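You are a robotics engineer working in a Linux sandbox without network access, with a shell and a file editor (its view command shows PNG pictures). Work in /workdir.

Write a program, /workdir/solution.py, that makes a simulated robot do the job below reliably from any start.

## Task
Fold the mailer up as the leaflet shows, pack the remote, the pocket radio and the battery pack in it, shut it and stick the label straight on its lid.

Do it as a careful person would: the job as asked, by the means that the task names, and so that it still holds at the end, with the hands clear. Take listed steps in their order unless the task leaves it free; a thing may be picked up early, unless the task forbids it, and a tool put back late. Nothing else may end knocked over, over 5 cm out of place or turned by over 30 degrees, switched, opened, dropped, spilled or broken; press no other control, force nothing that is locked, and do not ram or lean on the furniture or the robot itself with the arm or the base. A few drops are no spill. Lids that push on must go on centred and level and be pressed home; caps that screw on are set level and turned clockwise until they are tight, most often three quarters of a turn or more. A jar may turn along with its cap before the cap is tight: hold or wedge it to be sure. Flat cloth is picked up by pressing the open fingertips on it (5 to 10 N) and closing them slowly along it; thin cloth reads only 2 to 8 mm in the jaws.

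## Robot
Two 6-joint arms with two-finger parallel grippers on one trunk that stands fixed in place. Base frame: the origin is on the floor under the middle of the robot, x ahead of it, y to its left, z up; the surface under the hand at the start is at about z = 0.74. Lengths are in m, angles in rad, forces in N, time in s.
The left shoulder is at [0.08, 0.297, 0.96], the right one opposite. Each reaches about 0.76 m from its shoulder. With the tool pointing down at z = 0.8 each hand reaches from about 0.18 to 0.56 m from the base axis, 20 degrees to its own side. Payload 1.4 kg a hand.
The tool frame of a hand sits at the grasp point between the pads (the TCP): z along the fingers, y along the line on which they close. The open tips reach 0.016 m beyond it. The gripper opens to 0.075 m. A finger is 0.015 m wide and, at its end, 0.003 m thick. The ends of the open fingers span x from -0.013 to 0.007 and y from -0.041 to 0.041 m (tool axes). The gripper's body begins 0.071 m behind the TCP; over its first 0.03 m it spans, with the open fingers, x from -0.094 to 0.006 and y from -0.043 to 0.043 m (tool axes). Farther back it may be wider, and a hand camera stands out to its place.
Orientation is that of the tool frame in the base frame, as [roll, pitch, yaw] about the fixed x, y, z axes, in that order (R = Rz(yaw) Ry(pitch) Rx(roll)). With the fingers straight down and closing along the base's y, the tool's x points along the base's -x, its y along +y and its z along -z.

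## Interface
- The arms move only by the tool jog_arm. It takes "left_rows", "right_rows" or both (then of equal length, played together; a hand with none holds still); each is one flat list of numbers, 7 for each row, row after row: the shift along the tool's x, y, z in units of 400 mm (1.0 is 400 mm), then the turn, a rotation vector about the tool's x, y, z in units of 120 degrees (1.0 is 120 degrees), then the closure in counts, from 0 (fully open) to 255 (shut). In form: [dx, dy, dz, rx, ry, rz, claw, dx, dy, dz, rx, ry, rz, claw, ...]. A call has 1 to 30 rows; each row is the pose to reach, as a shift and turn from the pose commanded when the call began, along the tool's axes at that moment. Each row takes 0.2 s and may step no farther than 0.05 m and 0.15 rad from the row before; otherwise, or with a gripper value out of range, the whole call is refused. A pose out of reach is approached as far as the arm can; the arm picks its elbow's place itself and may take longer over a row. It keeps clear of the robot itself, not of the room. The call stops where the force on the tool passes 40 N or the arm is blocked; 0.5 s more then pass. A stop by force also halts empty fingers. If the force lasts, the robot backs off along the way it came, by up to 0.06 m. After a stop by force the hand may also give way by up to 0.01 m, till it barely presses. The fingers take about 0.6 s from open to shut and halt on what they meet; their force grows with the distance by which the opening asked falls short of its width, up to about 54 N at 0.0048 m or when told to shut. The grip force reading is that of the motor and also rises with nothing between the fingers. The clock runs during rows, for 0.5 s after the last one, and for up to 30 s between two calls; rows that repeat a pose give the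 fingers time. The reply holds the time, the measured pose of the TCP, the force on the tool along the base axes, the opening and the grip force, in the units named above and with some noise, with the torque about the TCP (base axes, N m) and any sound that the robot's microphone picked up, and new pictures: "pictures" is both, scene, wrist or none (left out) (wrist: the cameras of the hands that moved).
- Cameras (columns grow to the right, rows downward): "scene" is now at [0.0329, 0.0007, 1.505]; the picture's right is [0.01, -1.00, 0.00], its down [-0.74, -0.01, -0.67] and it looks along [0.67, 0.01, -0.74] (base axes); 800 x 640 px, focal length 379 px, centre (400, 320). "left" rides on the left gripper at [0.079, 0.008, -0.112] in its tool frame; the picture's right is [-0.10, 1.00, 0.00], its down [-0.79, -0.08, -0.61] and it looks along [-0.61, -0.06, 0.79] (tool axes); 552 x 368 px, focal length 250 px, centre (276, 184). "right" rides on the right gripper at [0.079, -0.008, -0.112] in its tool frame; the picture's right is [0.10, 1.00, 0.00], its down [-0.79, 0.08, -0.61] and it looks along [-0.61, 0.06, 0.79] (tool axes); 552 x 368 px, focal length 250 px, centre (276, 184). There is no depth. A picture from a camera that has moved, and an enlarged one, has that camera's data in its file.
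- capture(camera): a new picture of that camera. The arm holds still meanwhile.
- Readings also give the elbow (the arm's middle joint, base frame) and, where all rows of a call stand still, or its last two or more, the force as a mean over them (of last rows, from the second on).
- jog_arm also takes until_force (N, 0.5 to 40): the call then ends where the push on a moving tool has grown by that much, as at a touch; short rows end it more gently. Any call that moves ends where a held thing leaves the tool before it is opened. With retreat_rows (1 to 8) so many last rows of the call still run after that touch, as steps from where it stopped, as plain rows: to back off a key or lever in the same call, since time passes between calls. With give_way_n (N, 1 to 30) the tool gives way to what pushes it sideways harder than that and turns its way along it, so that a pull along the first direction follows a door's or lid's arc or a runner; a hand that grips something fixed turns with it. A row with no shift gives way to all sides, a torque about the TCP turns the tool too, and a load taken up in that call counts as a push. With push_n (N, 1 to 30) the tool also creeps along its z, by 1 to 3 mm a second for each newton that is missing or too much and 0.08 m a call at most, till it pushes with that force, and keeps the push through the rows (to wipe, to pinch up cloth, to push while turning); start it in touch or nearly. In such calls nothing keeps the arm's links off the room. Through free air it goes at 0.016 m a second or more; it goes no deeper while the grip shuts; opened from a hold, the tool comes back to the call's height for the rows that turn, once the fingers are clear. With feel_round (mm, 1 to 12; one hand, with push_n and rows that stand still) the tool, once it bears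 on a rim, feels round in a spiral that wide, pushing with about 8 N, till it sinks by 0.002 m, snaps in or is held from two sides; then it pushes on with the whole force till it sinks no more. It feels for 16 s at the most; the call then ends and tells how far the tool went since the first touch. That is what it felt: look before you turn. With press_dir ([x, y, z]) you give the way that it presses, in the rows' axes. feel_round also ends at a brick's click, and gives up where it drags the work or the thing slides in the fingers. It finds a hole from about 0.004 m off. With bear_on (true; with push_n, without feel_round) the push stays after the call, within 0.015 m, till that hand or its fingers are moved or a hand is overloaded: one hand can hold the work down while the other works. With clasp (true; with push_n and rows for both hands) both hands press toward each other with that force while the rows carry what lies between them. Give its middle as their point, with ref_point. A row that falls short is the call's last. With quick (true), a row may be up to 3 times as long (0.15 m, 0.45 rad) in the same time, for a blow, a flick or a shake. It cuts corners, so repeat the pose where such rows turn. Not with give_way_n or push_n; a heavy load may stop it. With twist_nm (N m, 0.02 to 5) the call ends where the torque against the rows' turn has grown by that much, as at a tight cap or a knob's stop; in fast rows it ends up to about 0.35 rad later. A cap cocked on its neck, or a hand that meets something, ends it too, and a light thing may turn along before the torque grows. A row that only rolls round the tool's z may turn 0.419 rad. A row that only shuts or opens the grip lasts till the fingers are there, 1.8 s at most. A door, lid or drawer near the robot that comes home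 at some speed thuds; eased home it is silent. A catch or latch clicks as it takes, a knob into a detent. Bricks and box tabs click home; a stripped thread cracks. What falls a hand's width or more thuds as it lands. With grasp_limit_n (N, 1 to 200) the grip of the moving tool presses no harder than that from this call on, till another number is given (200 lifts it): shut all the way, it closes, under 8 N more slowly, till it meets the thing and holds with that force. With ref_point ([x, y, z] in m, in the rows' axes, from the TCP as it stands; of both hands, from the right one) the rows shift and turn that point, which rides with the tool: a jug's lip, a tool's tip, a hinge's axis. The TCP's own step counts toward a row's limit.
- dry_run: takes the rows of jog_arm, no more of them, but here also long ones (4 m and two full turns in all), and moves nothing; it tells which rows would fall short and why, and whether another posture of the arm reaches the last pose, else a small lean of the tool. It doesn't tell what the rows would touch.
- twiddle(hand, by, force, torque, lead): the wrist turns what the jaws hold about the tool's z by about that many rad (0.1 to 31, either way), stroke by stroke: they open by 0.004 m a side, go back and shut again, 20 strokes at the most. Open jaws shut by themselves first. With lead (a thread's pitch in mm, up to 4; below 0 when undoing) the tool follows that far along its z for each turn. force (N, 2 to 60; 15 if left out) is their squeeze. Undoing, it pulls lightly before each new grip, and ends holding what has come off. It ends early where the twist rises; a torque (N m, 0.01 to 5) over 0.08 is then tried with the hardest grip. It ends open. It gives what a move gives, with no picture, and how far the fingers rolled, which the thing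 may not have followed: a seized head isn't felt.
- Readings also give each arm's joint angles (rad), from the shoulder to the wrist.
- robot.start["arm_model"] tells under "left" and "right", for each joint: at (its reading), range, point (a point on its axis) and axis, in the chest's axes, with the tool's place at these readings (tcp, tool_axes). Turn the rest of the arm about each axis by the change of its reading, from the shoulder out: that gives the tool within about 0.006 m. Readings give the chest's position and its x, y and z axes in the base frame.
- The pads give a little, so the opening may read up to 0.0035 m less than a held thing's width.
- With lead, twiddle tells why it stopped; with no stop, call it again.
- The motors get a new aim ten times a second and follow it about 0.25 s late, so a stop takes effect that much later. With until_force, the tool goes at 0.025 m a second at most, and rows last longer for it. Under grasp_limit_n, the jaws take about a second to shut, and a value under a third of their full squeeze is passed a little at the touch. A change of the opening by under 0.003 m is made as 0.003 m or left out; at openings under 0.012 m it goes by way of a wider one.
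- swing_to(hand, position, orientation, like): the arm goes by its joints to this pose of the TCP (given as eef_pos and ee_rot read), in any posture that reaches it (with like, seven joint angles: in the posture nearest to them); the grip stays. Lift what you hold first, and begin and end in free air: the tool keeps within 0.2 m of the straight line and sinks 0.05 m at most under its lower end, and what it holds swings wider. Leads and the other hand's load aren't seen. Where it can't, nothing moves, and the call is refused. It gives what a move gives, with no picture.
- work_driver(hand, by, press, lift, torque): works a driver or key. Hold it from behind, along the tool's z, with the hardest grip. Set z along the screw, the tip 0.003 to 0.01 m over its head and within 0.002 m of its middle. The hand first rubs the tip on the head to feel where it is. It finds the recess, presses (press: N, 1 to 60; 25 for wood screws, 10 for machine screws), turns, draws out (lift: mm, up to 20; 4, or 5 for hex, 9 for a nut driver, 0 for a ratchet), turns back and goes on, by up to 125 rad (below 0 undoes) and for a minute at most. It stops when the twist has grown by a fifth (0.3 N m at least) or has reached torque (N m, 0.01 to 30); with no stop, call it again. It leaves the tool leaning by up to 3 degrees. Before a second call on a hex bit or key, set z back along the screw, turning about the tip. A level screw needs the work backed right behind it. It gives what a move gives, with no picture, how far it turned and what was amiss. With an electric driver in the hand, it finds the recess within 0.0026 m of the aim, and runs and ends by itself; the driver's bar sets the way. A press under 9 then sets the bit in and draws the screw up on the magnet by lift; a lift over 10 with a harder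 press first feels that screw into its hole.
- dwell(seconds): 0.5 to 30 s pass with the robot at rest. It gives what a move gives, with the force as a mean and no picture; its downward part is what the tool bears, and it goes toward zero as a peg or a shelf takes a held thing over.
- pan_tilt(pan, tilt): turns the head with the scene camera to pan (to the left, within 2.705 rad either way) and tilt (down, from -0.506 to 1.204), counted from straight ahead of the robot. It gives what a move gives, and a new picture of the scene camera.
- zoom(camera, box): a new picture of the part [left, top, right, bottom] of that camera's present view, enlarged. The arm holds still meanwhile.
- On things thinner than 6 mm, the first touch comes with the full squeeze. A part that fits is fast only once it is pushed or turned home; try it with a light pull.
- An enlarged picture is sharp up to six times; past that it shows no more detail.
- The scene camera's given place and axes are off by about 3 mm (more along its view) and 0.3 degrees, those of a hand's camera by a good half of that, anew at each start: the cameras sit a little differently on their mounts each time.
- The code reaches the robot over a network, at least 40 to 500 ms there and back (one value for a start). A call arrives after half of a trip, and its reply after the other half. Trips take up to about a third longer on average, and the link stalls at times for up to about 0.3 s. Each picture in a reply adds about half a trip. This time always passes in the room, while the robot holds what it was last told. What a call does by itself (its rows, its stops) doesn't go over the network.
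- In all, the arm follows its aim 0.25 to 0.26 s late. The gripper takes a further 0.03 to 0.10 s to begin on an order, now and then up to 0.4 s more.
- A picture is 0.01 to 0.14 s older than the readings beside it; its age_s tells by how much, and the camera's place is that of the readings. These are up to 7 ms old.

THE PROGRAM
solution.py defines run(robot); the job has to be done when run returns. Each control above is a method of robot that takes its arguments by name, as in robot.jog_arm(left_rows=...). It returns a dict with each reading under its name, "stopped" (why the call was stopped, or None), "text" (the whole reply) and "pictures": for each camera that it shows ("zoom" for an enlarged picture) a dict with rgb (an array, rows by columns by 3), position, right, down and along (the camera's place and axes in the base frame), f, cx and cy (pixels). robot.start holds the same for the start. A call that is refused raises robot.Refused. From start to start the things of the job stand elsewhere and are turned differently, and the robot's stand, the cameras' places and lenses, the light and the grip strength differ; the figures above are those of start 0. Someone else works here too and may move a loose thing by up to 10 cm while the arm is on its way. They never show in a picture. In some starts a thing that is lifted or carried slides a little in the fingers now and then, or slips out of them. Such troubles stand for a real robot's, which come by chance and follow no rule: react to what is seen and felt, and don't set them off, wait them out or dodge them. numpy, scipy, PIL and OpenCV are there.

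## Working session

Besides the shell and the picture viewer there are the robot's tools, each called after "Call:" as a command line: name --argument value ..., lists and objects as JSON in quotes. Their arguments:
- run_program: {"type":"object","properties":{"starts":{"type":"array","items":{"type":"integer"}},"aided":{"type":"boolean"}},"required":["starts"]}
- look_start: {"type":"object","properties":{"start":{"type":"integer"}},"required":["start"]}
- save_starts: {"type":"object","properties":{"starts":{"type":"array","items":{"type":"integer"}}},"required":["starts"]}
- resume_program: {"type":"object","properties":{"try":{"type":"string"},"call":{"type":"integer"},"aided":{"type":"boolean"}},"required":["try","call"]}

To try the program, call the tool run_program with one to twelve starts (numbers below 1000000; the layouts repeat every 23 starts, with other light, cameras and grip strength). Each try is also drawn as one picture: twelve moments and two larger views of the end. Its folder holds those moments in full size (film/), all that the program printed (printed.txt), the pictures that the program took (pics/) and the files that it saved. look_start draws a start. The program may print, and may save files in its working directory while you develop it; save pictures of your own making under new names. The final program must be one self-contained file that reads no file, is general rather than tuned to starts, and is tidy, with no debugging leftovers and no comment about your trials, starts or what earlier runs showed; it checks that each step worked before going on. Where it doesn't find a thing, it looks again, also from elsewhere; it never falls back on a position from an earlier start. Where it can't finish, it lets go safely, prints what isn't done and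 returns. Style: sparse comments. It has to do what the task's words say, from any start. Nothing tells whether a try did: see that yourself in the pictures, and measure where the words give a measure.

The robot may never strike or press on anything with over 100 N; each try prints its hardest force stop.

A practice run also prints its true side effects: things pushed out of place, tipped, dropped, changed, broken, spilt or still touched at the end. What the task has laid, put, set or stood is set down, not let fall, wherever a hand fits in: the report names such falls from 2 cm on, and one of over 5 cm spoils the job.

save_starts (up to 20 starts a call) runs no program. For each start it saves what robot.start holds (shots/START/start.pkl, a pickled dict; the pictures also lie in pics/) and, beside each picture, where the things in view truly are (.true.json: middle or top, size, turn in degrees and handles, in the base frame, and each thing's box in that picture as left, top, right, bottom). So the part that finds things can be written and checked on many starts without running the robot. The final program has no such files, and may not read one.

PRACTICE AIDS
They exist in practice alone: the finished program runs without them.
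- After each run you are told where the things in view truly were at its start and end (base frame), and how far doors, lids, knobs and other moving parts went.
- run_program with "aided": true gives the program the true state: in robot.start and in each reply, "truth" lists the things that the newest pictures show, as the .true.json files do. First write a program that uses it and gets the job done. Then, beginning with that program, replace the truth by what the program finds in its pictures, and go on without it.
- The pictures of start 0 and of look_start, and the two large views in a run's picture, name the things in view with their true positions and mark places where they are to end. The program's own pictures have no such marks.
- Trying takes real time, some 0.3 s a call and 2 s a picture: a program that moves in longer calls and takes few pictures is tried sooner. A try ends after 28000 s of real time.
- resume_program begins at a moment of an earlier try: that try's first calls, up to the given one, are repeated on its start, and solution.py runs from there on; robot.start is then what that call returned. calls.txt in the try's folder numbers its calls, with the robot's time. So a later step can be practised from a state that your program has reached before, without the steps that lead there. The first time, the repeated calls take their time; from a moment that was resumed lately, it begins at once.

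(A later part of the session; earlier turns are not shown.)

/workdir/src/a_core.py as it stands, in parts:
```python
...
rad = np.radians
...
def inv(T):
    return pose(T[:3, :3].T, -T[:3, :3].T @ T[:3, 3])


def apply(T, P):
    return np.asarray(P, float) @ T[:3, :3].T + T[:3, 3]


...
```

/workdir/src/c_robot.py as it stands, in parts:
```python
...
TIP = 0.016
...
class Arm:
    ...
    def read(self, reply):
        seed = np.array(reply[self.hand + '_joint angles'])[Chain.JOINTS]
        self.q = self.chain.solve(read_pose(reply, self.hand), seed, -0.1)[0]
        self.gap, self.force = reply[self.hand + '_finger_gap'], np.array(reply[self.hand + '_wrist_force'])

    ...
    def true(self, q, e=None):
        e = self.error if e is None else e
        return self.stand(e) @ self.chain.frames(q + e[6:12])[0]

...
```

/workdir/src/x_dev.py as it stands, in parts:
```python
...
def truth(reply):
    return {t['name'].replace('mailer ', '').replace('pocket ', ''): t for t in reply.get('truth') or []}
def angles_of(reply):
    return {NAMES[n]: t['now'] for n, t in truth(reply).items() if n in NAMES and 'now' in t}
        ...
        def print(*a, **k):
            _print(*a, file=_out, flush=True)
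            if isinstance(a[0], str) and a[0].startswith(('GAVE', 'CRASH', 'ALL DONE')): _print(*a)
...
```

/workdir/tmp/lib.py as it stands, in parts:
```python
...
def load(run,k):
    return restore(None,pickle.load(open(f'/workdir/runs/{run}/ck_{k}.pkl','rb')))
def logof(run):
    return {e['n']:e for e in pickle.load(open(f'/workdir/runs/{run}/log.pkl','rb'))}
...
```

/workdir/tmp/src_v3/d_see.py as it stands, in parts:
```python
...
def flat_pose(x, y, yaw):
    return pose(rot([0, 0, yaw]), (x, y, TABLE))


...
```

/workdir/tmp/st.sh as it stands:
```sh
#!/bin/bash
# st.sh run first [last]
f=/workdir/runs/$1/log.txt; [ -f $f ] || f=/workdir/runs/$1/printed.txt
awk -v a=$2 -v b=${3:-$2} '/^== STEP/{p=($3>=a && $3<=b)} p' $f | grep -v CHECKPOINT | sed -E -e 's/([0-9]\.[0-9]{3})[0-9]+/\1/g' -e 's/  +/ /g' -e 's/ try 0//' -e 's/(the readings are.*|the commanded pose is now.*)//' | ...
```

```bash
cd /workdir; echo "## 8"; tmp/st.sh 052_start8 1 | grep -B4 -A6 "met something"; tmp/st.sh 052_start8 10 11 | head -30;  tmp/st.sh 052_start8 16 17 | head -24; echo "## 6"; tmp/st.sh 052_start6 9 | grep -v fold; echo "## 10";  tmp/st.sh 052_start10 15 | grep -v roll | head -30; grep -c click runs/052_start*/log.txt
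```

```text
## 8
49 slid lag [1.749 0.642 1.668 ] r [233 70 1] aim [234 83 -5] F [1 -3 3] (394 11 -98) 
51 LOOK10 share 0.86 at [403 15 -98] moved [9 2 -5] err [9 4 0] | 
slide {'left': array([-0.14 , -0.06 , 0.003]), 'right': array([ 0.2 , -0.02 , 0.003])} 3 [0.39 0.01] -90.0
 ! 54 jog_arm ['stopped in row 3 (left hand): the force on the tool passed its limit at 40 N (
lay the mailer straight: a hand met something
63 LOOK11 share 0.87 at [403 15 -98] moved [0 -0 0] err [9 5 0] | 
places [0.39 0.01] [0.39 0.09] [0.39 0.05]
slide {'left': array([-0.14 , -0.06 , 0.003]), 'right': array([ 0.2 , -0.02 , 0.003])} 3 [0.39 0.01] -90.0
66 down l [-140 -61 3] aim [-142 -64 -7] F [-2 -2 10] (394 10 -98) 
66 down r [200 -23 1] aim [202 -23 -6] F [0 1 11] (394 10 -98) 
67 slid lag [-9.107 1.045 0.133] l [-121 -87 3] aim [-119 -114 -6] F [-2 4 6] (388 4 -91) 
== STEP 10 fold a right ear in
201 LOOK27 share 0.93 at [394 9 -91] moved [0 3 0] err [7 5 -0] topL:34/18 innerL:10/26 | 
204 clamped 0.002 l [-17 -60 13] aim [-20 -64 10] F [1 0 1] (390 1 -93 t1) front=88 back=68
206 LOOK28 share 0.94 at [400 6 -94] moved [6 -3 -2] err [9 4 0] topL:34/18 innerL:10/26 | 
208 carried l [-21 -65 9] aim [-48 -97 -18] F [-0 -6 17] (382 85 -90) 
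209 LOOK29 share 0.94 at [390 89 -90] moved [0 -1 0] err [8 4 0] topL:34/18 innerL:10/26 | 
 choose an ear r [25.0, 0.0, 45.0, 135.0] room 6 slack 0.19
 ! 210 jog_arm ['right hand out of reach, approached as far as the arm can: row 4 (row 4: joint 4 at its end (1 is at the shoulder); short by 0.013 m and 0.052 
fold a right ear in: the right hand did not arrive
220 LOOK30 share 0.92 at [398 94 -92] moved [8 4 -2] err [8 5 0] topL:33/18 innerL:11/26 fearR:-1/nan | 
223 clamped 0.002 l [-16 -59 12] aim [-20 -64 10] F [1 -0 1] (396 85 -93 t1) back=71
225 LOOK31 share 0.94 at [405 90 -94] moved [7 -3 -2] err [9 4 -0] topL:33/18 innerL:11/26 | 
227 carried l [-22 -66 8] aim [-48 -98 -18] F [-1 -3 17] (383 89 -89) 
228 LOOK32 share 0.94 at [391 94 -89] moved [1 4 1] err [8 5 0] topL:33/18 innerL:11/26 | 
 choose an ear r [25.0, 0.0, 45.0, 135.0] room 7 slack 0.22
230 fearR r [65 -39 29] aim [63 -44 29] F [-0 4 -2] (383 89 -89) fearR=151
233 LOOK33 share 0.96 at [391 94 -89] moved [0 0 -0] err [8 5 0] topL:33/18 fearR:87/88 | fearR=88
== STEP 11 fold a right ear in
 choose an ear r [10.0, -35.0, 63.0, 90.0] room 6 slack 0.24
235 bearR r [69 50 32] aim [64 55 37] F [2 -3 1] (383 89 -89) bearR=10 back=76
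238 LOOK34 share 0.93 at [392 93 -89] moved [0 -0 0] err [9 4 0] bearR:6/4 | bearR=4
fold a right ear in: 56 degrees short
 choose an ear r [-5.0, -35.0, 63.0, 90.0] room 5 slack 0.52
240 bearR r [64 51 35] aim [64 55 37] F [2 -3 2] (383 89 -89) bearR=150 back=67
243 LOOK35 share 0.94 at [392 93 -89] moved [0 -0 0] err [9 4 0] bearR:88/88 | bearR=88
== STEP 16 open the lid wide
 choose the lid l [130.0, 55.0, -90.0] room 11 slack 0.37
339 leant l [-76 135 128] aim [-79 131 118] F [-1 -3 1] (382 44 -90) lid=-43
341 LOOK44 share 0.88 at [391 48 -90] moved [0 -0 0] err [9 4 -0] lid:-32/-21 topL:85/75 innerL:95/104 topR:85/78 innerR:95/101 | lid=-21
== STEP 17 pack the remote
347 LOOK45 share 0.89 at [391 48 -90] moved [-0 -0 -0] err [9 4 -0] topL:85/75 innerL:95/104 | 
348 THING46 remote [497 445 3] true [489 441 748 2 0] 
 choose the remote l [0.0, 0.0, 0.0, 12.0, -1.0, 0.0] room 4 slack 0.65
349 THING47 remote [493 447 2] true [489 441 748 2 0] 
352 gripped remote 0.039 l [-399 103 5] aim [-401 102 5] F [-1 3 0] (382 44 -90) 
354 THING48 remote [394 1 2] true [412 44 846 -91 16] slid -7
357 set remote 0.039 l [8 35 15] aim [8 40 14] F [0 -2 3] (382 44 -90) 
361 LOOK49 share 0.91 at [391 48 -90] moved [0 0 -0] err [9 4 -0] topL:85/75 innerL:95/104 | 
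362 THING50 remote None true [418 34 751 -91 0] 
363 THING51 remote None true [418 34 751 -91 0] 
364 THING52 remote None true [418 34 751 -91 0] 
365 THING53 remote None true [418 34 751 -91 0] 
pack the remote: a pose is out of the left arm's reach (-1, 0.198)
366 LOOK54 share 0.92 at [391 48 -90] moved [0 0 -0] err [9 4 -0] topL:85/75 innerL:95/104 | 
367 THING55 remote None true [418 34 751 -91 0] 
368 THING56 remote None true [418 34 751 -91 0] 
369 THING57 remote None true [418 34 751 -91 0] 
pack the remote: a pose is out of the left arm's reach (-1, 0.198)
370 LOOK58 share 0.91 at [391 48 -90] moved [0 0 0] err [9 4 -0] topL:85/75 innerL:95/104 | 
## 6
== STEP 9 raise the left side
 choose the side l [-25.0, 12.0] room 2 slack 0.49
188 tilted r [26 -70 31] aim [22 -71 32] F [-1 0 -3] (426 -6 -90 t6) front=86
191 outer up l [-95 -19 66] aim [-86 -29 61] F [-7 -1 2] (429 -9 -92) topL=-7 front=90 outerL=91 fearL=95
198 held l [-107 -34 58] aim [-91 -35 61] F [-3 1 1] (428 2 -89) fearL=95
200 LOOK27 share 0.93 at [425 2 -89] moved [-2 2 1] err [-3 0 0] outerL:62/64 topL:11/1 innerL:-7/1 | outerL=64 fearL=89
raise the left side: 14 degrees short
 choose the side l [-35.0, 12.0] room 5 slack 0.49
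202 tilted r [25 -68 31] aim [23 -69 32] F [-1 1 -2] (425 -5 -89 t6) front=86 outerL=50
205 outer up l [-102 -36 57] aim [-86 -39 61] F [-8 -4 3] (429 -1 -90) front=89 outerL=90
212 held l [-75 -36 78] aim [-92 -44 62] F [1 -1 5] (430 -1 -90) 
214 LOOK28 share 0.76 unclear at [427 -0 -90] moved [2 -3 -1] err [-3 1 0] outerL:45/51 topL:48/22 innerL:4/20 | innerL=20 topL=22 outerL=51
216 LOOK29 try 1 share 0.77 at [427 0 -90] moved [2 -2 -1] err [-3 1 0] outerL:20/51 topL:82/22 innerL:57/nan | 
raise the left side: 15 degrees short
 choose the side l [-25.0, 12.0] room 2 slack 0.49
218 tilted r [24 -70 33] aim [22 -70 32] F [-3 4 -2] (425 -5 -90 t7) front=85
221 outer up l [-102 -27 56] aim [-86 -29 61] F [-6 -1 0] (429 -2 -90) front=89 outerL=90 bearL=93
228 held l [-74 -27 76] aim [-91 -35 61] F [2 1 4] (429 -2 -90) 
230 LOOK30 share 0.93 at [427 -2 -90] moved [-1 -2 -0] err [-2 0 -0] outerL:49/51 topL:41/26 innerL:12/25 | innerL=25 topL=26 outerL=51 bearL=80
## 10
== STEP 15 lock the left side
234 LOOK36 share 0.91 at [385 47 -91] moved [-4 0 0] err [-4 -5 1] | 
237 clamped 0.002 r [20 -66 8] aim [20 -64 10] F [-0 -2 1] (388 52 -92) 
239 LOOK37 share 0.88 at [384 48 -91] moved [-1 0 0] err [-4 -4 -0] | 
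 choose the side l [-35.0, 28.0] room -2 slack 0.61 flap:-2@3/arm7
 ! 247 jog_arm ['stopped in row 3 (left hand): the force on the tool passed its limit at 40 N (
lock the left side: a hand met something
256 LOOK38 share 0.83 at [392 18 -89] moved [7 -30 3] err [-4 -5 0] wingL:9/84 outerL:50/51 topL:29/23 | topL=23 outerL=51 fearL=88 wingL=84
259 clamped 0.002 r [20 -66 7] aim [20 -64 10] F [1 -1 1] (395 23 -88) bearL=90
261 LOOK39 share 0.77 at [391 18 -88] moved [-0 1 1] err [-4 -5 -0] | 
263 carried r [26 -67 4] aim [62 -90 -34] F [1 1 18] (393 50 -91) 
264 LOOK40 share 0.77 at [389 46 -90] moved [-1 -4 -0] err [-4 -4 1] | 
 choose the side l [-25.0, 20.0] room 3 slack 0.66
272 gap 0.033 0.031 2.0 l [-89 -36 15] aim [-93 -33 12] F [-1 -2 4] (394 51 -91) innerL=58
273 gap 0.026 0.025 6.3 l [-92 -35 15] aim [-97 -33 12] F [-1 -1 5] (394 51 -91) innerL=70 topL=92
 ! 274 jog_arm ['stopped in row 3 (left hand): the held thing left the tool; 
276 gap 0.019 0.018 1.7 l [-96 -34 14] aim [-100 -33 12] F [-2 -4 3] (394 50 -91) innerL=94 topL=77
277 gap 0.014 0.014 0.0 l [-100 -34 15] aim [-100 -29 16] F [-0 1 -2] (394 50 -91) innerL=108 topL=70
 ! 278 jog_arm ['heard: click, click']
278 gap 0.010 0.010 0.6 l [-102 -36 9] aim [-105 -36 6] F [-1 -3 2] (394 50 -91) innerL=99 topL=80
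279 gap 0.010 0.010 0.6 l [-102 -35 4] aim [-109 -42 -10] F [-2 -2 10] (394 50 -91) 
283 LOOK41 share 0.93 at [390 46 -91] moved [1 -0 -0] err [-4 -4 0] back:89/nan wingL:11/86 outerL:90/90 topL:85/82 innerL:95/98 | wingL=86
runs/052_start0/log.txt:1
runs/052_start1/log.txt:0
runs/052_start10/log.txt:2
runs/052_start11/log.txt:0
runs/052_start2/log.txt:0
runs/052_start3/log.txt:2
runs/052_start4/log.txt:0
runs/052_start5/log.txt:0
runs/052_start6/log.txt:1
runs/052_start7/log.txt:0
runs/052_start8/log.txt:0
runs/052_start9/log.txt:0
```

```bash
cd /workdir; for s in 0 3 6 8 9 10; do echo "## $s"; tmp/st.sh 052_start$s 13 15 | grep -E "==|LOOK|choose|click|upright|leant|: " | cut -c1-175; tmp/st.sh 052_start$s 14 15 | grep -c "gap 0"; done 2>&1 | grep -v "^[0-9]* LOOK[0-9]* share 0.[89][0-9] at [^|]*| $" | head -120
```

```text
## 0
== STEP 13 stand the back wall up
 choose the lid r [180.0, 60.0, 90.0] room 11 slack 0.29
247 upright r [86 40 135] aim [75 16 143] F [2 6 -0] (382 44 -94 t2) wingR=-6 front=92
249 LOOK36 share 0.92 at [383 46 -94] moved [-6 -4 -3] err [-0 2 0] back:84/84 topL:34/17 innerL:15/29 innerR:4/19 | wingR=-1 back=84
== STEP 14 lock the right side
 choose the side r [-35.0, 28.0] room -10 slack 0.74 flap:-10@3/arm7 arm:-1@3/arm7
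 ! 263 jog_arm ['stopped in row 3 (right hand): the held thing left the tool; 
 ! 279 jog_arm ['stopped in row 4 (right hand): the held thing left the tool; 
 ! 280 jog_arm ['stopped in row 2 (right hand): the held thing left the tool; 
 ! 281 jog_arm ['stopped in row 1 (right hand): the held thing left the tool; 
 ! 282 jog_arm ['stopped in row 1 (right hand): the held thing left the tool; 
 ! 283 jog_arm ['stopped in row 1 (right hand): the held thing left the tool; 
 ! 284 jog_arm ['stopped in row 1 (right hand): the held thing left the tool; 
 ! 285 jog_arm ['stopped in row 2 (right hand): the held thing left the tool; 
298 LOOK38 share 0.90 unclear at [397 47 -88] moved [5 -2 0] err [0 2 -0] back:83/nan outerR:90/90 topR:85/76 innerR:95/103 | 
300 LOOK39 try 1 share 0.92 at [397 47 -88] moved [5 -1 0] err [0 2 -0] back:84/84 topL:34/17 outerR:89/90 topR:85/76 innerR:95/103 | 
== STEP 15 lock the left side
305 LOOK40 share 0.92 at [396 48 -88] moved [-1 0 0] err [0 2 0] topL:33/17 innerL:16/30 | wingL=0
 choose the side l [-35.0, 28.0] room -5 slack 0.53 flap:-5@3/arm7
 ! 321 jog_arm ['stopped in row 2 (left hand): the held thing left the tool; 
 ! 333 jog_arm ['heard: click, click']
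337 LOOK42 share 0.90 unclear at [395 50 -87] moved [0 1 1] err [1 3 0] back:88/nan outerL:90/90 topL:85/81 innerL:95/98 innerR:95/103 | 
339 LOOK43 try 1 share 0.90 at [395 49 -87] moved [0 1 1] err [1 2 0] back:87/88 outerL:90/90 topL:85/nan innerL:95/98 topR:85/76 innerR:95/103 | back=88
27
## 3
== STEP 13 stand the back wall up
 choose the lid r [180.0, 40.0, 90.0] room 7 slack 0.39
205 upright r [73 44 150] aim [75 22 145] F [-1 11 2] (386 48 -91) wingR=-14 back=91
207 LOOK31 share 0.91 at [385 49 -91] moved [-0 -0 -0] err [-1 1 0] back:89/89 topL:33/23 innerL:4/14 innerR:1/20 | wingR=-6
== STEP 14 lock the right side
 choose the side r [-25.0, 28.0] room 1 slack 0.60 arm:1@3/arm7 flap:2@3/arm7
 ! 218 jog_arm ['stopped in row 3 (right hand): the held thing left the tool; 
 ! 222 jog_arm ['heard: click, click']
226 LOOK32 share 0.91 unclear at [388 48 -91] moved [3 -1 0] err [-1 0 0] back:87/nan outerR:90/90 topR:85/82 innerR:95/97 | 
228 LOOK33 try 1 share 0.91 at [388 49 -91] moved [3 -0 0] err [-1 1 0] back:86/87 topL:33/22 outerR:89/90 topR:85/82 innerR:95/97 | 
== STEP 15 lock the left side
233 LOOK34 share 0.93 at [386 47 -91] moved [-2 -2 -0] err [-1 1 -0] topL:32/22 innerL:4/13 | wingL=-2
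 choose the side l [-35.0, 28.0] room 4 slack 0.62
 ! 248 jog_arm ['stopped in row 3 (left hand): the held thing left the tool; 
 ! 251 jog_arm ['stopped in row 3 (left hand): the held thing left the tool; 
 ! 254 jog_arm ['stopped in row 3 (left hand): the held thing left the tool; 
 ! 257 jog_arm ['heard: click, click']
12
## 6
== STEP 13 stand the back wall up
 choose the lid r [165.0, 50.0, 45.0] room -4 slack 0.39 wingR:-4@1/fin12
 ! 274 jog_arm ['the left forearm leant on something, up to 4 N']
274 upright r [86 58 155] aim [75 14 142] F [1 13 0] (419 44 -95 t2) front=92 wingR=-5 lid=24 flap=-8
276 LOOK38 share 0.91 at [418 46 -94] moved [-7 -5 -4] err [-2 1 -1] back:83/83 topL:39/27 innerL:14/25 innerR:13/23 | front=89 wingR=-1 back=83
== STEP 14 lock the right side
 choose the side r [-35.0, 28.0] room -13 slack 0.78 flap:-13@3/arm7
 ! 290 jog_arm ['stopped in row 3 (right hand): the held thing left the tool; 
 ! 293 jog_arm ['stopped in row 3 (right hand): the held thing left the tool; 
 ! 296 jog_arm ['stopped in row 4 (right hand): the held thing left the tool; 
 ! 302 jog_arm ['stopped in row 4 (right hand): the held thing left the tool; 
 ! 312 jog_arm ['stopped in row 5 (right hand): the held thing left the tool; 
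 ! 313 jog_arm ['stopped in row 1 (right hand): the held thing left the tool; 
 ! 314 jog_arm ['stopped in row 2 (right hand): the held thing left the tool; 
== STEP 15 lock the left side
329 LOOK41 share 0.93 at [431 49 -88] moved [-1 3 1] err [-3 1 -1] topL:38/26 innerL:14/24 | wingL=-1
 choose the side l [-35.0, 28.0] room -9 slack 0.65 flap:-9@3/arm7
 ! 343 jog_arm ['stopped in row 3 (left hand): the held thing left the tool; 
 ! 346 jog_arm ['stopped in row 3 (left hand): the held thing left the tool; 
 ! 359 jog_arm ['stopped in row 4 (left hand): the held thing left the tool; 
 ! 364 jog_arm ['heard: click, click']
369 LOOK43 share 0.91 unclear at [431 52 -86] moved [2 2 1] err [-3 1 0] back:87/nan outerL:90/90 topL:86/81 innerL:95/98 topR:85/79 | 
371 LOOK44 try 1 share 0.93 at [431 52 -86] moved [2 1 1] err [-3 1 0] back:88/88 outerL:90/90 topL:87/nan innerL:95/98 topR:85/79 | back=88
30
## 8
== STEP 13 stand the back wall up
 choose the lid r [180.0, 60.0, 90.0] room 11 slack 0.30
263 upright r [80 40 147] aim [75 15 142] F [3 11 0] (376 44 -92 t2) front=91 wingR=-5 lid=24
265 LOOK38 share 0.90 at [385 49 -92] moved [-4 -3 -2] err [9 5 0] back:83/84 topL:33/18 innerL:11/26 innerR:1/27 | wingR=-1 back=84
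== STEP 14 lock the right side
 choose the side r [-35.0, 28.0] room -7 slack 0.55 flap:-7@3/arm7 arm:0@3/arm7
294 LOOK39 share 0.91 unclear at [385 48 -91] moved [0 -1 1] err [8 4 -0] back:84/nan outerR:90/90 topR:85/78 innerR:95/101 | 
296 LOOK40 try 1 share 0.90 at [386 49 -91] moved [1 0 1] err [9 5 -0] back:84/85 topL:33/18 outerR:89/90 topR:85/78 innerR:95/101 | 
== STEP 15 lock the left side
301 LOOK41 share 0.91 at [388 47 -90] moved [2 -1 1] err [9 4 1] topL:33/18 innerL:12/26 | wingL=0
 choose the side l [-35.0, 28.0] room -7 slack 0.62 flap:-7@3/arm7
 ! 326 jog_arm ['stopped in row 4 (left hand): the held thing left the tool; 
30
## 9
== STEP 13 stand the back wall up
 choose the lid r [180.0, 60.0, 45.0] room -2 slack 0.17 wingR:-2@1/fin15
298 upright r [81 46 149] aim [75 18 143] F [-1 10 -0] (424 42 -91) wingR=10 lid=12 flap=-6
300 LOOK51 share 0.92 at [424 48 -91] moved [-1 -1 -1] err [-0 6 -0] back:86/86 topL:27/20 topR:33/26 innerR:5/12 | wingR=2 back=86
== STEP 14 lock the right side
 choose the side r [-35.0, 28.0] room 1 slack 0.75 arm:1@3/fin14
 ! 311 jog_arm ['stopped in row 2 (right hand): the held thing left the tool; 
 ! 318 jog_arm ['stopped in row 5 (right hand): the held thing left the tool; 
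 ! 324 jog_arm ['stopped in row 5 (right hand): the held thing left the tool; 
335 LOOK52 share 0.87 unclear at [433 52 -92] moved [10 3 -1] err [-1 6 -0] back:84/nan outerR:91/52 topR:98/40 innerR:136/69 | innerR=69 topR=40 outerR=52
337 LOOK53 try 1 share 0.95 at [433 52 -92] moved [10 4 -1] err [-1 6 0] back:83/83 topL:27/20 outerR:50/52 topR:47/nan innerR:66/69 | 
lock the right side: 35 degrees short
 choose the side r [-35.0, 28.0] room -2 slack 0.79 arm:-2@3/fin15 flap:1@3/arm7
 ! 350 jog_arm ['stopped in row 4 (right hand): the force on the tool passed its limit at 42 N (
lock the right side: a hand met something
359 LOOK54 share 0.93 at [433 63 -95] moved [-0 11 -3] err [-1 6 -0] topL:26/20 outerR:49/nan topR:43/25 | outerL=41 topR=25
 choose the side r [-35.0, 28.0] room 1 slack 0.81 arm:1@3/fin14
 ! 380 jog_arm ['stopped in row 3 (right hand): the force on the tool passed its limit at 46 N (
lock the right side: a hand met something
 choose the side r [-35.0, 28.0] room 2 slack 0.82
 ! 418 jog_arm ['stopped in row 5 (right hand): the held thing left the tool; 
428 LOOK60 share 0.92 unclear at [427 49 -90] moved [-1 -2 -1] err [-1 5 1] back:87/nan outerR:51/52 topR:85/29 innerR:95/74 | innerR=74 topR=29 outerR=52
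430 LOOK61 try 1 share 0.95 at [427 50 -90] moved [-0 -2 -1] err [-1 6 1] back:86/86 topL:26/20 outerR:49/52 topR:48/nan innerR:59/73 | 
lock the right side: 36 degrees short
 choose the side r [-35.0, 28.0] room 1 slack 0.80 flap:1@3/arm7
 ! 443 jog_arm ['stopped in row 4 (right hand): the force on the tool passed its limit at 47 N (
lock the right side: a hand met something
45
## 10
== STEP 13 stand the back wall up
 choose the lid r [180.0, 40.0, 90.0] room 11 slack 0.33
204 upright r [76 46 152] aim [75 20 144] F [-1 10 2] (391 52 -91 t2) wingR=-8 flap=-3
206 LOOK33 share 0.91 at [387 47 -91] moved [0 -0 -0] err [-4 -4 -0] back:86/86 topL:31/23 topR:32/23 innerR:12/20 | wingR=-1 back=86
== STEP 14 lock the right side
 choose the side r [-35.0, 28.0] room 2 slack 0.58 arm:2@3/fin14
 ! 217 jog_arm ['stopped in row 2 (right hand): the held thing left the tool; 
```

```bash
cd /workdir; python3 - <<'E'
import cv2,numpy as np,glob
a=cv2.imread('runs/052_start8/v362.png'); print(a.shape)
fs=sorted(glob.glob('runs/052_start2/film/*')); print(fs)
b=cv2.imread('runs/052_start2/v107.png')
cv2.imwrite('tmp/v.png',np.hstack([cv2.resize(a,(700,560)),cv2.resize(b,(700,560))]))
E
```

```text
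(640, 800, 3)
['runs/052_start2/film/00_0s.png', 'runs/052_start2/film/01_11s.png', 'runs/052_start2/film/02_37s.png', 'runs/052_start2/film/03_56s.png', 'runs/052_start2/film/04_82s.png', 'runs/052_start2/film/05_99s.png', 'runs/052_start2/film/06_135s.png', 'runs/052_start2/film/07_162s.png', 'runs/052_start2/film/08_205s.png', 'runs/052_start2/film/09_243s.png', 'runs/052_start2/film/10_304s.png', 'runs/052_start2/film/11_347s.png']
```

View /workdir/tmp/v.png

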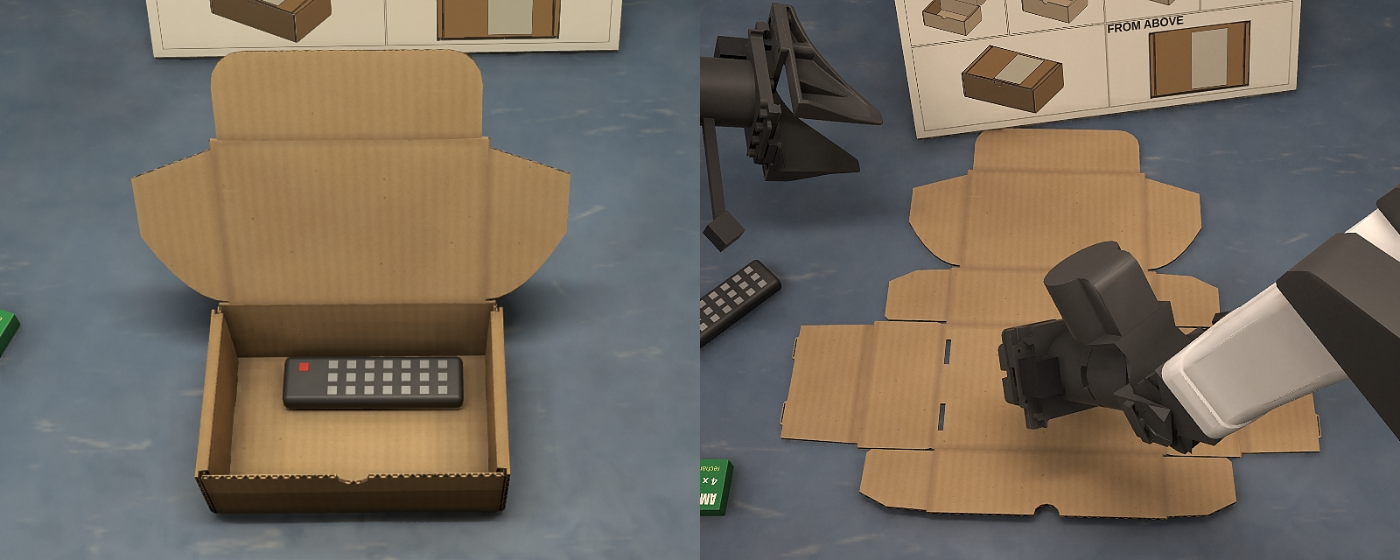

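```bash
cd /workdir; cat > tmp/a3.py <<'E'
exec(open('/workdir/tmp/lib.py').read())
import os,re
rows=[]
for d in sorted(glob.glob('/workdir/runs/05[12]_*')):
    run=os.path.basename(d); L=logof(run); job=load(run,2); a=job.right
    txt=open(d+('/log.txt' if run.startswith('052') else '/printed.txt')).read()
    for m in re.finditer(r'^(\d+) pressed \[',txt,re.M):
        n=int(m.group(1)); out=[]
        for k in (n-1,n,n+1,n+2):
            e=L[k]; r=e['right']; t=truth(e)['mailer']; B=flat_pose(*t['centre'][:2],rad(t['yaw']))
            T=inv(B)@a.true(r['q']); s=np.sign(T[1,1])
            near=apply(T,[0.0065,-s*r['gap']/2,TIP])*1e3; far=apply(T,[0.0065,s*r['gap']/2,TIP])*1e3
            out.append((near,far,r['gap']*1e3,r['grip']))
        f0=angles_of(L[n-1])['front']; f=angles_of(L[n+2])['front']
        y0=out[0][0][1]
        rows.append((f-f0>12,'%-12s f0 %2.0f f %2.0f | y0 %.0f z0 %.1f | '%(run,f0,f,y0,out[0][0][2])+' | '.join('dy %4.1f zn %4.1f zf %4.1f g %.1f F %2.0f'%(o[0][1]-y0,o[0][2]-out[0][0][2],o[1][2]-out[0][0][2],o[2],o[3]) for o in out[1:3])+' | g %.1f F %.0f'%out[3][2:]))
for ok,r in sorted(rows): print(int(ok),r)
E
python3 tmp/a3.py; cat src/f_slide.py
```

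```text
0 051_start8   f0 -0 f  0 | y0 -119 z0 -1.4 | dy -4.5 zn -1.3 zf  1.0 g 74.3 F  0 | dy -2.4 zn -1.1 zf  0.9 g 67.4 F 11 | g 57.6 F 0
0 051_start8   f0 -0 f  0 | y0 -120 z0 -1.2 | dy -4.3 zn -2.0 zf  0.3 g 74.8 F  0 | dy -2.1 zn -1.4 zf  0.8 g 66.1 F  7 | g 56.2 F 0
0 052_start1   f0 -0 f  0 | y0 -133 z0 1.0 | dy -7.4 zn -3.7 zf -2.1 g 74.6 F  0 | dy -4.8 zn -3.2 zf -1.7 g 66.5 F  9 | g 56.1 F 0
0 052_start11  f0 -0 f  0 | y0 -131 z0 -0.3 | dy -5.1 zn -1.4 zf  0.7 g 74.7 F  0 | dy -4.0 zn -1.2 zf  0.6 g 67.0 F 12 | g 58.0 F 0
0 052_start7   f0  0 f  0 | y0 -133 z0 -0.4 | dy -9.1 zn -3.6 zf -2.4 g 74.6 F  0 | dy -7.4 zn -3.2 zf -2.4 g 67.1 F 10 | g 56.7 F 0
0 052_start7   f0  0 f  0 | y0 -133 z0 -0.9 | dy -7.6 zn -2.5 zf -1.5 g 74.2 F  0 | dy -7.3 zn -2.1 zf -1.7 g 66.6 F 10 | g 58.1 F 0
0 052_start7   f0  0 f  0 | y0 -134 z0 -0.2 | dy -7.7 zn -3.4 zf -2.5 g 74.8 F  0 | dy -5.5 zn -3.0 zf -2.3 g 67.3 F 12 | g 58.1 F 0
0 052_start7   f0  0 f  0 | y0 -134 z0 -0.4 | dy -9.0 zn -3.7 zf -2.8 g 74.8 F  0 | dy -5.3 zn -3.3 zf -2.4 g 67.3 F 11 | g 57.5 F 0
1 051_start0   f0 -0 f 20 | y0 -128 z0 -0.5 | dy -4.5 zn -2.4 zf  1.1 g 74.6 F  0 | dy -2.8 zn -2.0 zf  0.7 g 66.3 F  4 | g 61.1 F 20
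1 051_start0   f0 16 f 38 | y0 -125 z0 -0.6 | dy -3.4 zn -2.5 zf  0.3 g 74.6 F  0 | dy -1.4 zn -1.7 zf  0.7 g 67.3 F 11 | g 59.0 F 21
1 051_start11  f0 -0 f 20 | y0 -132 z0 -0.3 | dy -4.3 zn -1.4 zf  0.7 g 74.5 F  0 | dy -3.4 zn -1.5 zf  0.4 g 66.8 F 12 | g 60.5 F 16
1 051_start11  f0 15 f 36 | y0 -128 z0 -0.4 | dy -5.3 zn -1.7 zf  0.5 g 74.7 F  0 | dy -4.9 zn -1.4 zf  0.4 g 66.8 F 10 | g 59.0 F 10
1 051_start2   f0 -0 f 19 | y0 -131 z0 -0.4 | dy -2.6 zn -1.5 zf  1.4 g 74.5 F  0 | dy -0.8 zn -1.5 zf  1.0 g 66.5 F  8 | g 60.4 F 17
1 051_start5   f0 -0 f 20 | y0 -126 z0 0.3 | dy -6.6 zn -1.6 zf -0.4 g 74.5 F  0 | dy -5.4 zn -1.1 zf -0.5 g 67.8 F 15 | g 60.2 F 17
1 051_start6   f0 -0 f 19 | y0 -133 z0 -0.6 | dy -1.7 zn -0.8 zf  1.7 g 74.8 F  0 | dy  0.1 zn -0.6 zf  1.7 g 66.4 F  8 | g 60.9 F 13
1 051_start6   f0 12 f 32 | y0 -130 z0 -0.5 | dy -3.5 zn -0.6 zf  2.0 g 74.8 F  0 | dy -2.0 zn -0.7 zf  1.7 g 65.8 F  7 | g 59.7 F 22
1 051_start8   f0  0 f 20 | y0 -119 z0 -1.1 | dy -4.1 zn -1.3 zf  0.6 g 74.8 F  0 | dy -1.9 zn -1.5 zf  0.5 g 67.3 F 13 | g 60.6 F 22
1 051_start8   f0 19 f 40 | y0 -114 z0 -1.7 | dy -5.1 zn -1.0 zf  1.3 g 74.5 F  0 | dy -3.7 zn -0.9 zf  1.2 g 66.1 F  7 | g 58.6 F 8
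1 052_start0   f0 -0 f 19 | y0 -127 z0 -1.0 | dy -3.9 zn -2.0 zf  1.0 g 74.9 F  0 | dy -1.8 zn -1.5 zf  1.0 g 66.3 F  8 | g 61.4 F 20
1 052_start1   f0  0 f 19 | y0 -134 z0 1.3 | dy -5.0 zn -3.9 zf -2.4 g 74.3 F  0 | dy -3.7 zn -3.7 zf -2.3 g 66.1 F  7 | g 60.1 F 15
1 052_start1   f0 14 f 35 | y0 -130 z0 0.9 | dy -6.6 zn -3.6 zf -2.2 g 74.9 F  0 | dy -5.4 zn -3.6 zf -2.1 g 67.2 F  9 | g 58.8 F 14
1 052_start10  f0 -0 f 19 | y0 -133 z0 0.4 | dy -4.0 zn -2.1 zf -0.0 g 74.3 F  0 | dy -2.8 zn -1.9 zf -0.2 g 66.8 F 11 | g 60.3 F 15
1 052_start11  f0  0 f 20 | y0 -131 z0 -0.4 | dy -5.0 zn -1.6 zf  0.6 g 74.7 F  0 | dy -3.6 zn -1.3 zf  0.4 g 67.0 F  9 | g 60.0 F 18
1 052_start11  f0 13 f 34 | y0 -129 z0 -0.5 | dy -5.2 zn -1.5 zf  0.6 g 74.5 F  0 | dy -3.2 zn -1.4 zf  0.3 g 67.3 F  8 | g 59.2 F 11
1 052_start2   f0 -0 f 20 | y0 -131 z0 -0.2 | dy -2.2 zn -1.8 zf  0.8 g 74.5 F  0 | dy -1.7 zn -1.5 zf  1.1 g 65.7 F  6 | g 60.4 F 21
1 052_start3   f0 -0 f 20 | y0 -130 z0 0.4 | dy -8.4 zn -2.1 zf -0.7 g 74.1 F  0 | dy -5.7 zn -1.5 zf -0.1 g 66.0 F  7 | g 60.1 F 17
1 052_start4   f0  0 f 20 | y0 -131 z0 -0.4 | dy -5.5 zn -2.4 zf -0.7 g 74.5 F  0 | dy -2.6 zn -2.6 zf -0.9 g 66.1 F  8 | g 60.2 F 15
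1 052_start5   f0  0 f 20 | y0 -127 z0 -0.4 | dy -6.7 zn -1.2 zf  0.0 g 74.5 F  0 | dy -5.3 zn -1.1 zf -0.1 g 67.8 F 15 | g 60.2 F 18
1 052_start6   f0 -0 f 20 | y0 -132 z0 -0.8 | dy -3.0 zn -0.5 zf  2.4 g 74.8 F  0 | dy -1.9 zn -0.3 zf  2.1 g 65.8 F  5 | g 60.9 F 20
1 052_start6   f0 13 f 34 | y0 -130 z0 -0.7 | dy -3.9 zn -0.4 zf  2.5 g 74.2 F  0 | dy -3.2 zn -0.4 zf  1.8 g 67.3 F  9 | g 59.7 F 23
1 052_start7   f0  0 f 19 | y0 -133 z0 -0.6 | dy -8.7 zn -4.3 zf -3.3 g 74.8 F  0 | dy -6.0 zn -3.4 zf -2.5 g 67.3 F 12 | g 59.4 F 15
1 052_start8   f0  0 f 20 | y0 -120 z0 -1.1 | dy -2.9 zn -1.1 zf  1.1 g 74.6 F  0 | dy -1.8 zn -1.0 zf  1.0 g 67.3 F 12 | g 60.4 F 21
1 052_start9   f0  5 f 27 | y0 -128 z0 -0.2 | dy -4.0 zn -1.7 zf  0.3 g 74.6 F  0 | dy -3.2 zn -1.3 zf  0.6 g 66.4 F  6 | g 60.5 F 17
1 052_start9   f0 -0 f 19 | y0 -128 z0 -0.3 | dy -5.4 zn -1.2 zf  0.8 g 74.6 F  0 | dy -4.2 zn -1.2 zf  0.9 g 66.0 F  2 | g 59.6 F 17


# ---------------------------------------------------------------- laying the blank straight
def station(job, y):
    """The mailer's pose square before the robot."""
    return flat_pose(max(0.39, job.low[0] + 0.145), y, -np.pi / 2)


def outline_gap(B, obstacles, points=FLAT[0][::4]):
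    """For points on the blank's outline, the gap to the nearest obstacle."""
    P = apply(B, points) + 0.004 * UP
    return gap_to_blocks(np.c_[P, np.zeros(len(P))], obstacles)


def work_place(job):
    """Where the blank is folded: as far left as the feeder asks."""
    return next((B for B in (station(job, y) for y in np.arange(0.0, 0.2, 0.01)) if outline_gap(B, [job.things['feeder']]).min() > 0.045), station(job, 0.2))


def slide_route(job, goal):
    """Poses of the blank from here to the goal that keep clear of what must stay in place."""
    obstacles = FIXED[1:] + [job.things[n] for n in ('feeder', 'leaflet', 'wall')]
    turn = wrap(yaw_of(goal) - yaw_of(job.B))
    n = int(max(abs(turn) / rad(8), apart(job.B, goal)[0] / 0.03)) + 2
    straight, yaws = np.linspace(job.B[:2, 3], goal[:2, 3], n + 1), yaw_of(job.B) + np.linspace(0, turn, n + 1)

    def poses(x):
        return [flat_pose(*p, yaw) for p, yaw in zip(straight + np.pad(x.reshape(-1, 2), ((1, 1), (0, 0))), yaws)]

    def misfit(x):
        lack = [np.linalg.norm(np.maximum(0.025 - outline_gap(B, obstacles), 0)) for B in poses(x)[1:-1]]
        return np.r_[lack, 0.5 * np.diff(np.pad(x.reshape(-1, 2), ((1, 1), (0, 0))), axis=0).ravel()]
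    return poses(least_squares(misfit, np.zeros(2 * n - 2), max_nfev=15).x)


def pointing(arm, tip):
    """A pose that points down at the tip, leaning as the arm's reach asks."""
    azimuth, reach = azimuth_from(arm, tip), np.linalg.norm((tip - arm.chain.point[0])[:2])
    tilt = max(0.0, 250 * (reach - 0.43))
    return tool_at(tip, heading(azimuth, tilt), heading(azimuth, tilt - 90))


def inner_points(angles):
    """Points well inside the blank's outline, on the panels that lie flat."""
    grid = np.stack(np.meshgrid(np.arange(-0.22, 0.23, 0.02), np.arange(-0.1, 0.3, 0.02)), -1).reshape(-1, 2)
    grid = grid[np.any([inside(PANELS[name][3], grid) for name, T in panel_frames(np.eye(4), angles).items() if T[2, 2] > cos(8)], 0)]
    grid = np.c_[grid, np.zeros(len(grid))]
    return grid[np.linalg.norm(grid[:, None] - FLAT[0], axis=2).min(1) > 0.024]


def slide_grips(job, route):
    """Two points of the blank by which the hands can take it farthest along the route, and how far."""
    grid = inner_points(job.angles)
    P = np.array([apply(B, grid) for B in route])
    free = gap_to_blocks(np.concatenate([P + 0.07 * UP, np.full(P.shape[:2] + (1,), 0.075)], 2), [job.things['feeder']]) > 0
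    reach = [np.linalg.norm((P - a.chain.point[0])[..., :2], axis=2) for a in job.bot.arms]
    good = [free & (r < 0.52) & (P[..., 0] > max(0.29, job.low[0] + 0.025)) & (a.side * P[..., 1] > -0.06) for a, r in zip(job.bot.arms, reach)]
    steps = np.cumprod(good[0][:, :, None] & good[1][:, None] & (P[:, :, None, 1] - P[:, None, :, 1] > 0.17), 0).sum(0)
    span = np.minimum(np.linalg.norm(grid[:, None] - grid, axis=2), 0.34)
    i, j = np.unravel_index(np.argmax(steps + 10 * span - 10 * (reach[0].max(0)[:, None] + reach[1].max(0)).clip(0.86)), steps.shape)
    if steps[i, j] < 2:
        raise Trouble('the hands cannot slide the mailer')
    return dict(zip(job.bot.arms, grid[[i, j]] + CARD * UP)), route[:steps[i, j]]


def slide_blank(job, goal):
    """Both hands press lightly on the blank and take it to the goal, stroke by stroke."""
    bot = job.bot

    def press(arm, tip, force, along=vec(0, 0, 0)):
        return arm.pressing(pointing(arm, tip), force * (0.5 * along - UP))
    for _ in range(12):
        if near_to(job.B, goal, 0.012, 3.5):
            return
        grips, route = slide_grips(job, slide_route(job, goal)[:7])
        print('slide', {a.hand: g for a, g in grips.items()}, len(route), route[-1][:2, 3], np.degrees(yaw_of(route[-1])))
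        ways = {a: np.array([apply(B, g) for B in route]) for a, g in grips.items()}
        # The card creeps under the fingertips, so they go a little farther than it is to.
        ways = {a: np.vstack([P, P[-1] + (P[-1] - P[-2]) * min(1, 0.006 / (np.linalg.norm(P[-1] - P[-2]) + 1e-6))]) for a, P in ways.items()}
        go_both(job, {a: (pointing(a, P[0] + 0.025 * UP), SHUT) for a, P in ways.items()})
        bot.move({a: [press(a, P[0] + 0.005 * UP, 0), press(a, P[0], 6)] for a, P in ways.items()}, speed=0.08)
        for a in ways: say(job, a, 'down')
        bot.move({a: [press(a, p, 6, d / (np.linalg.norm(d) + 0.001)) for p, d in zip(P, np.diff(P, axis=0, prepend=[2 * P[0] - P[1]]))]
                  for a, P in ways.items()}, speed=0.08)
        for a in ways: say(job, a, f'slid lag {(ways[a][-1] - a.tip) * 1e3}')
        bot.move({a: [press(a, a.tip, 1), pointing(a, a.tip + 0.03 * UP)] for a in ways})
        job.B = blend(job.B, route[-1], 0.9)
        job.look()
    raise Trouble('the mailer could not be laid straight')
```

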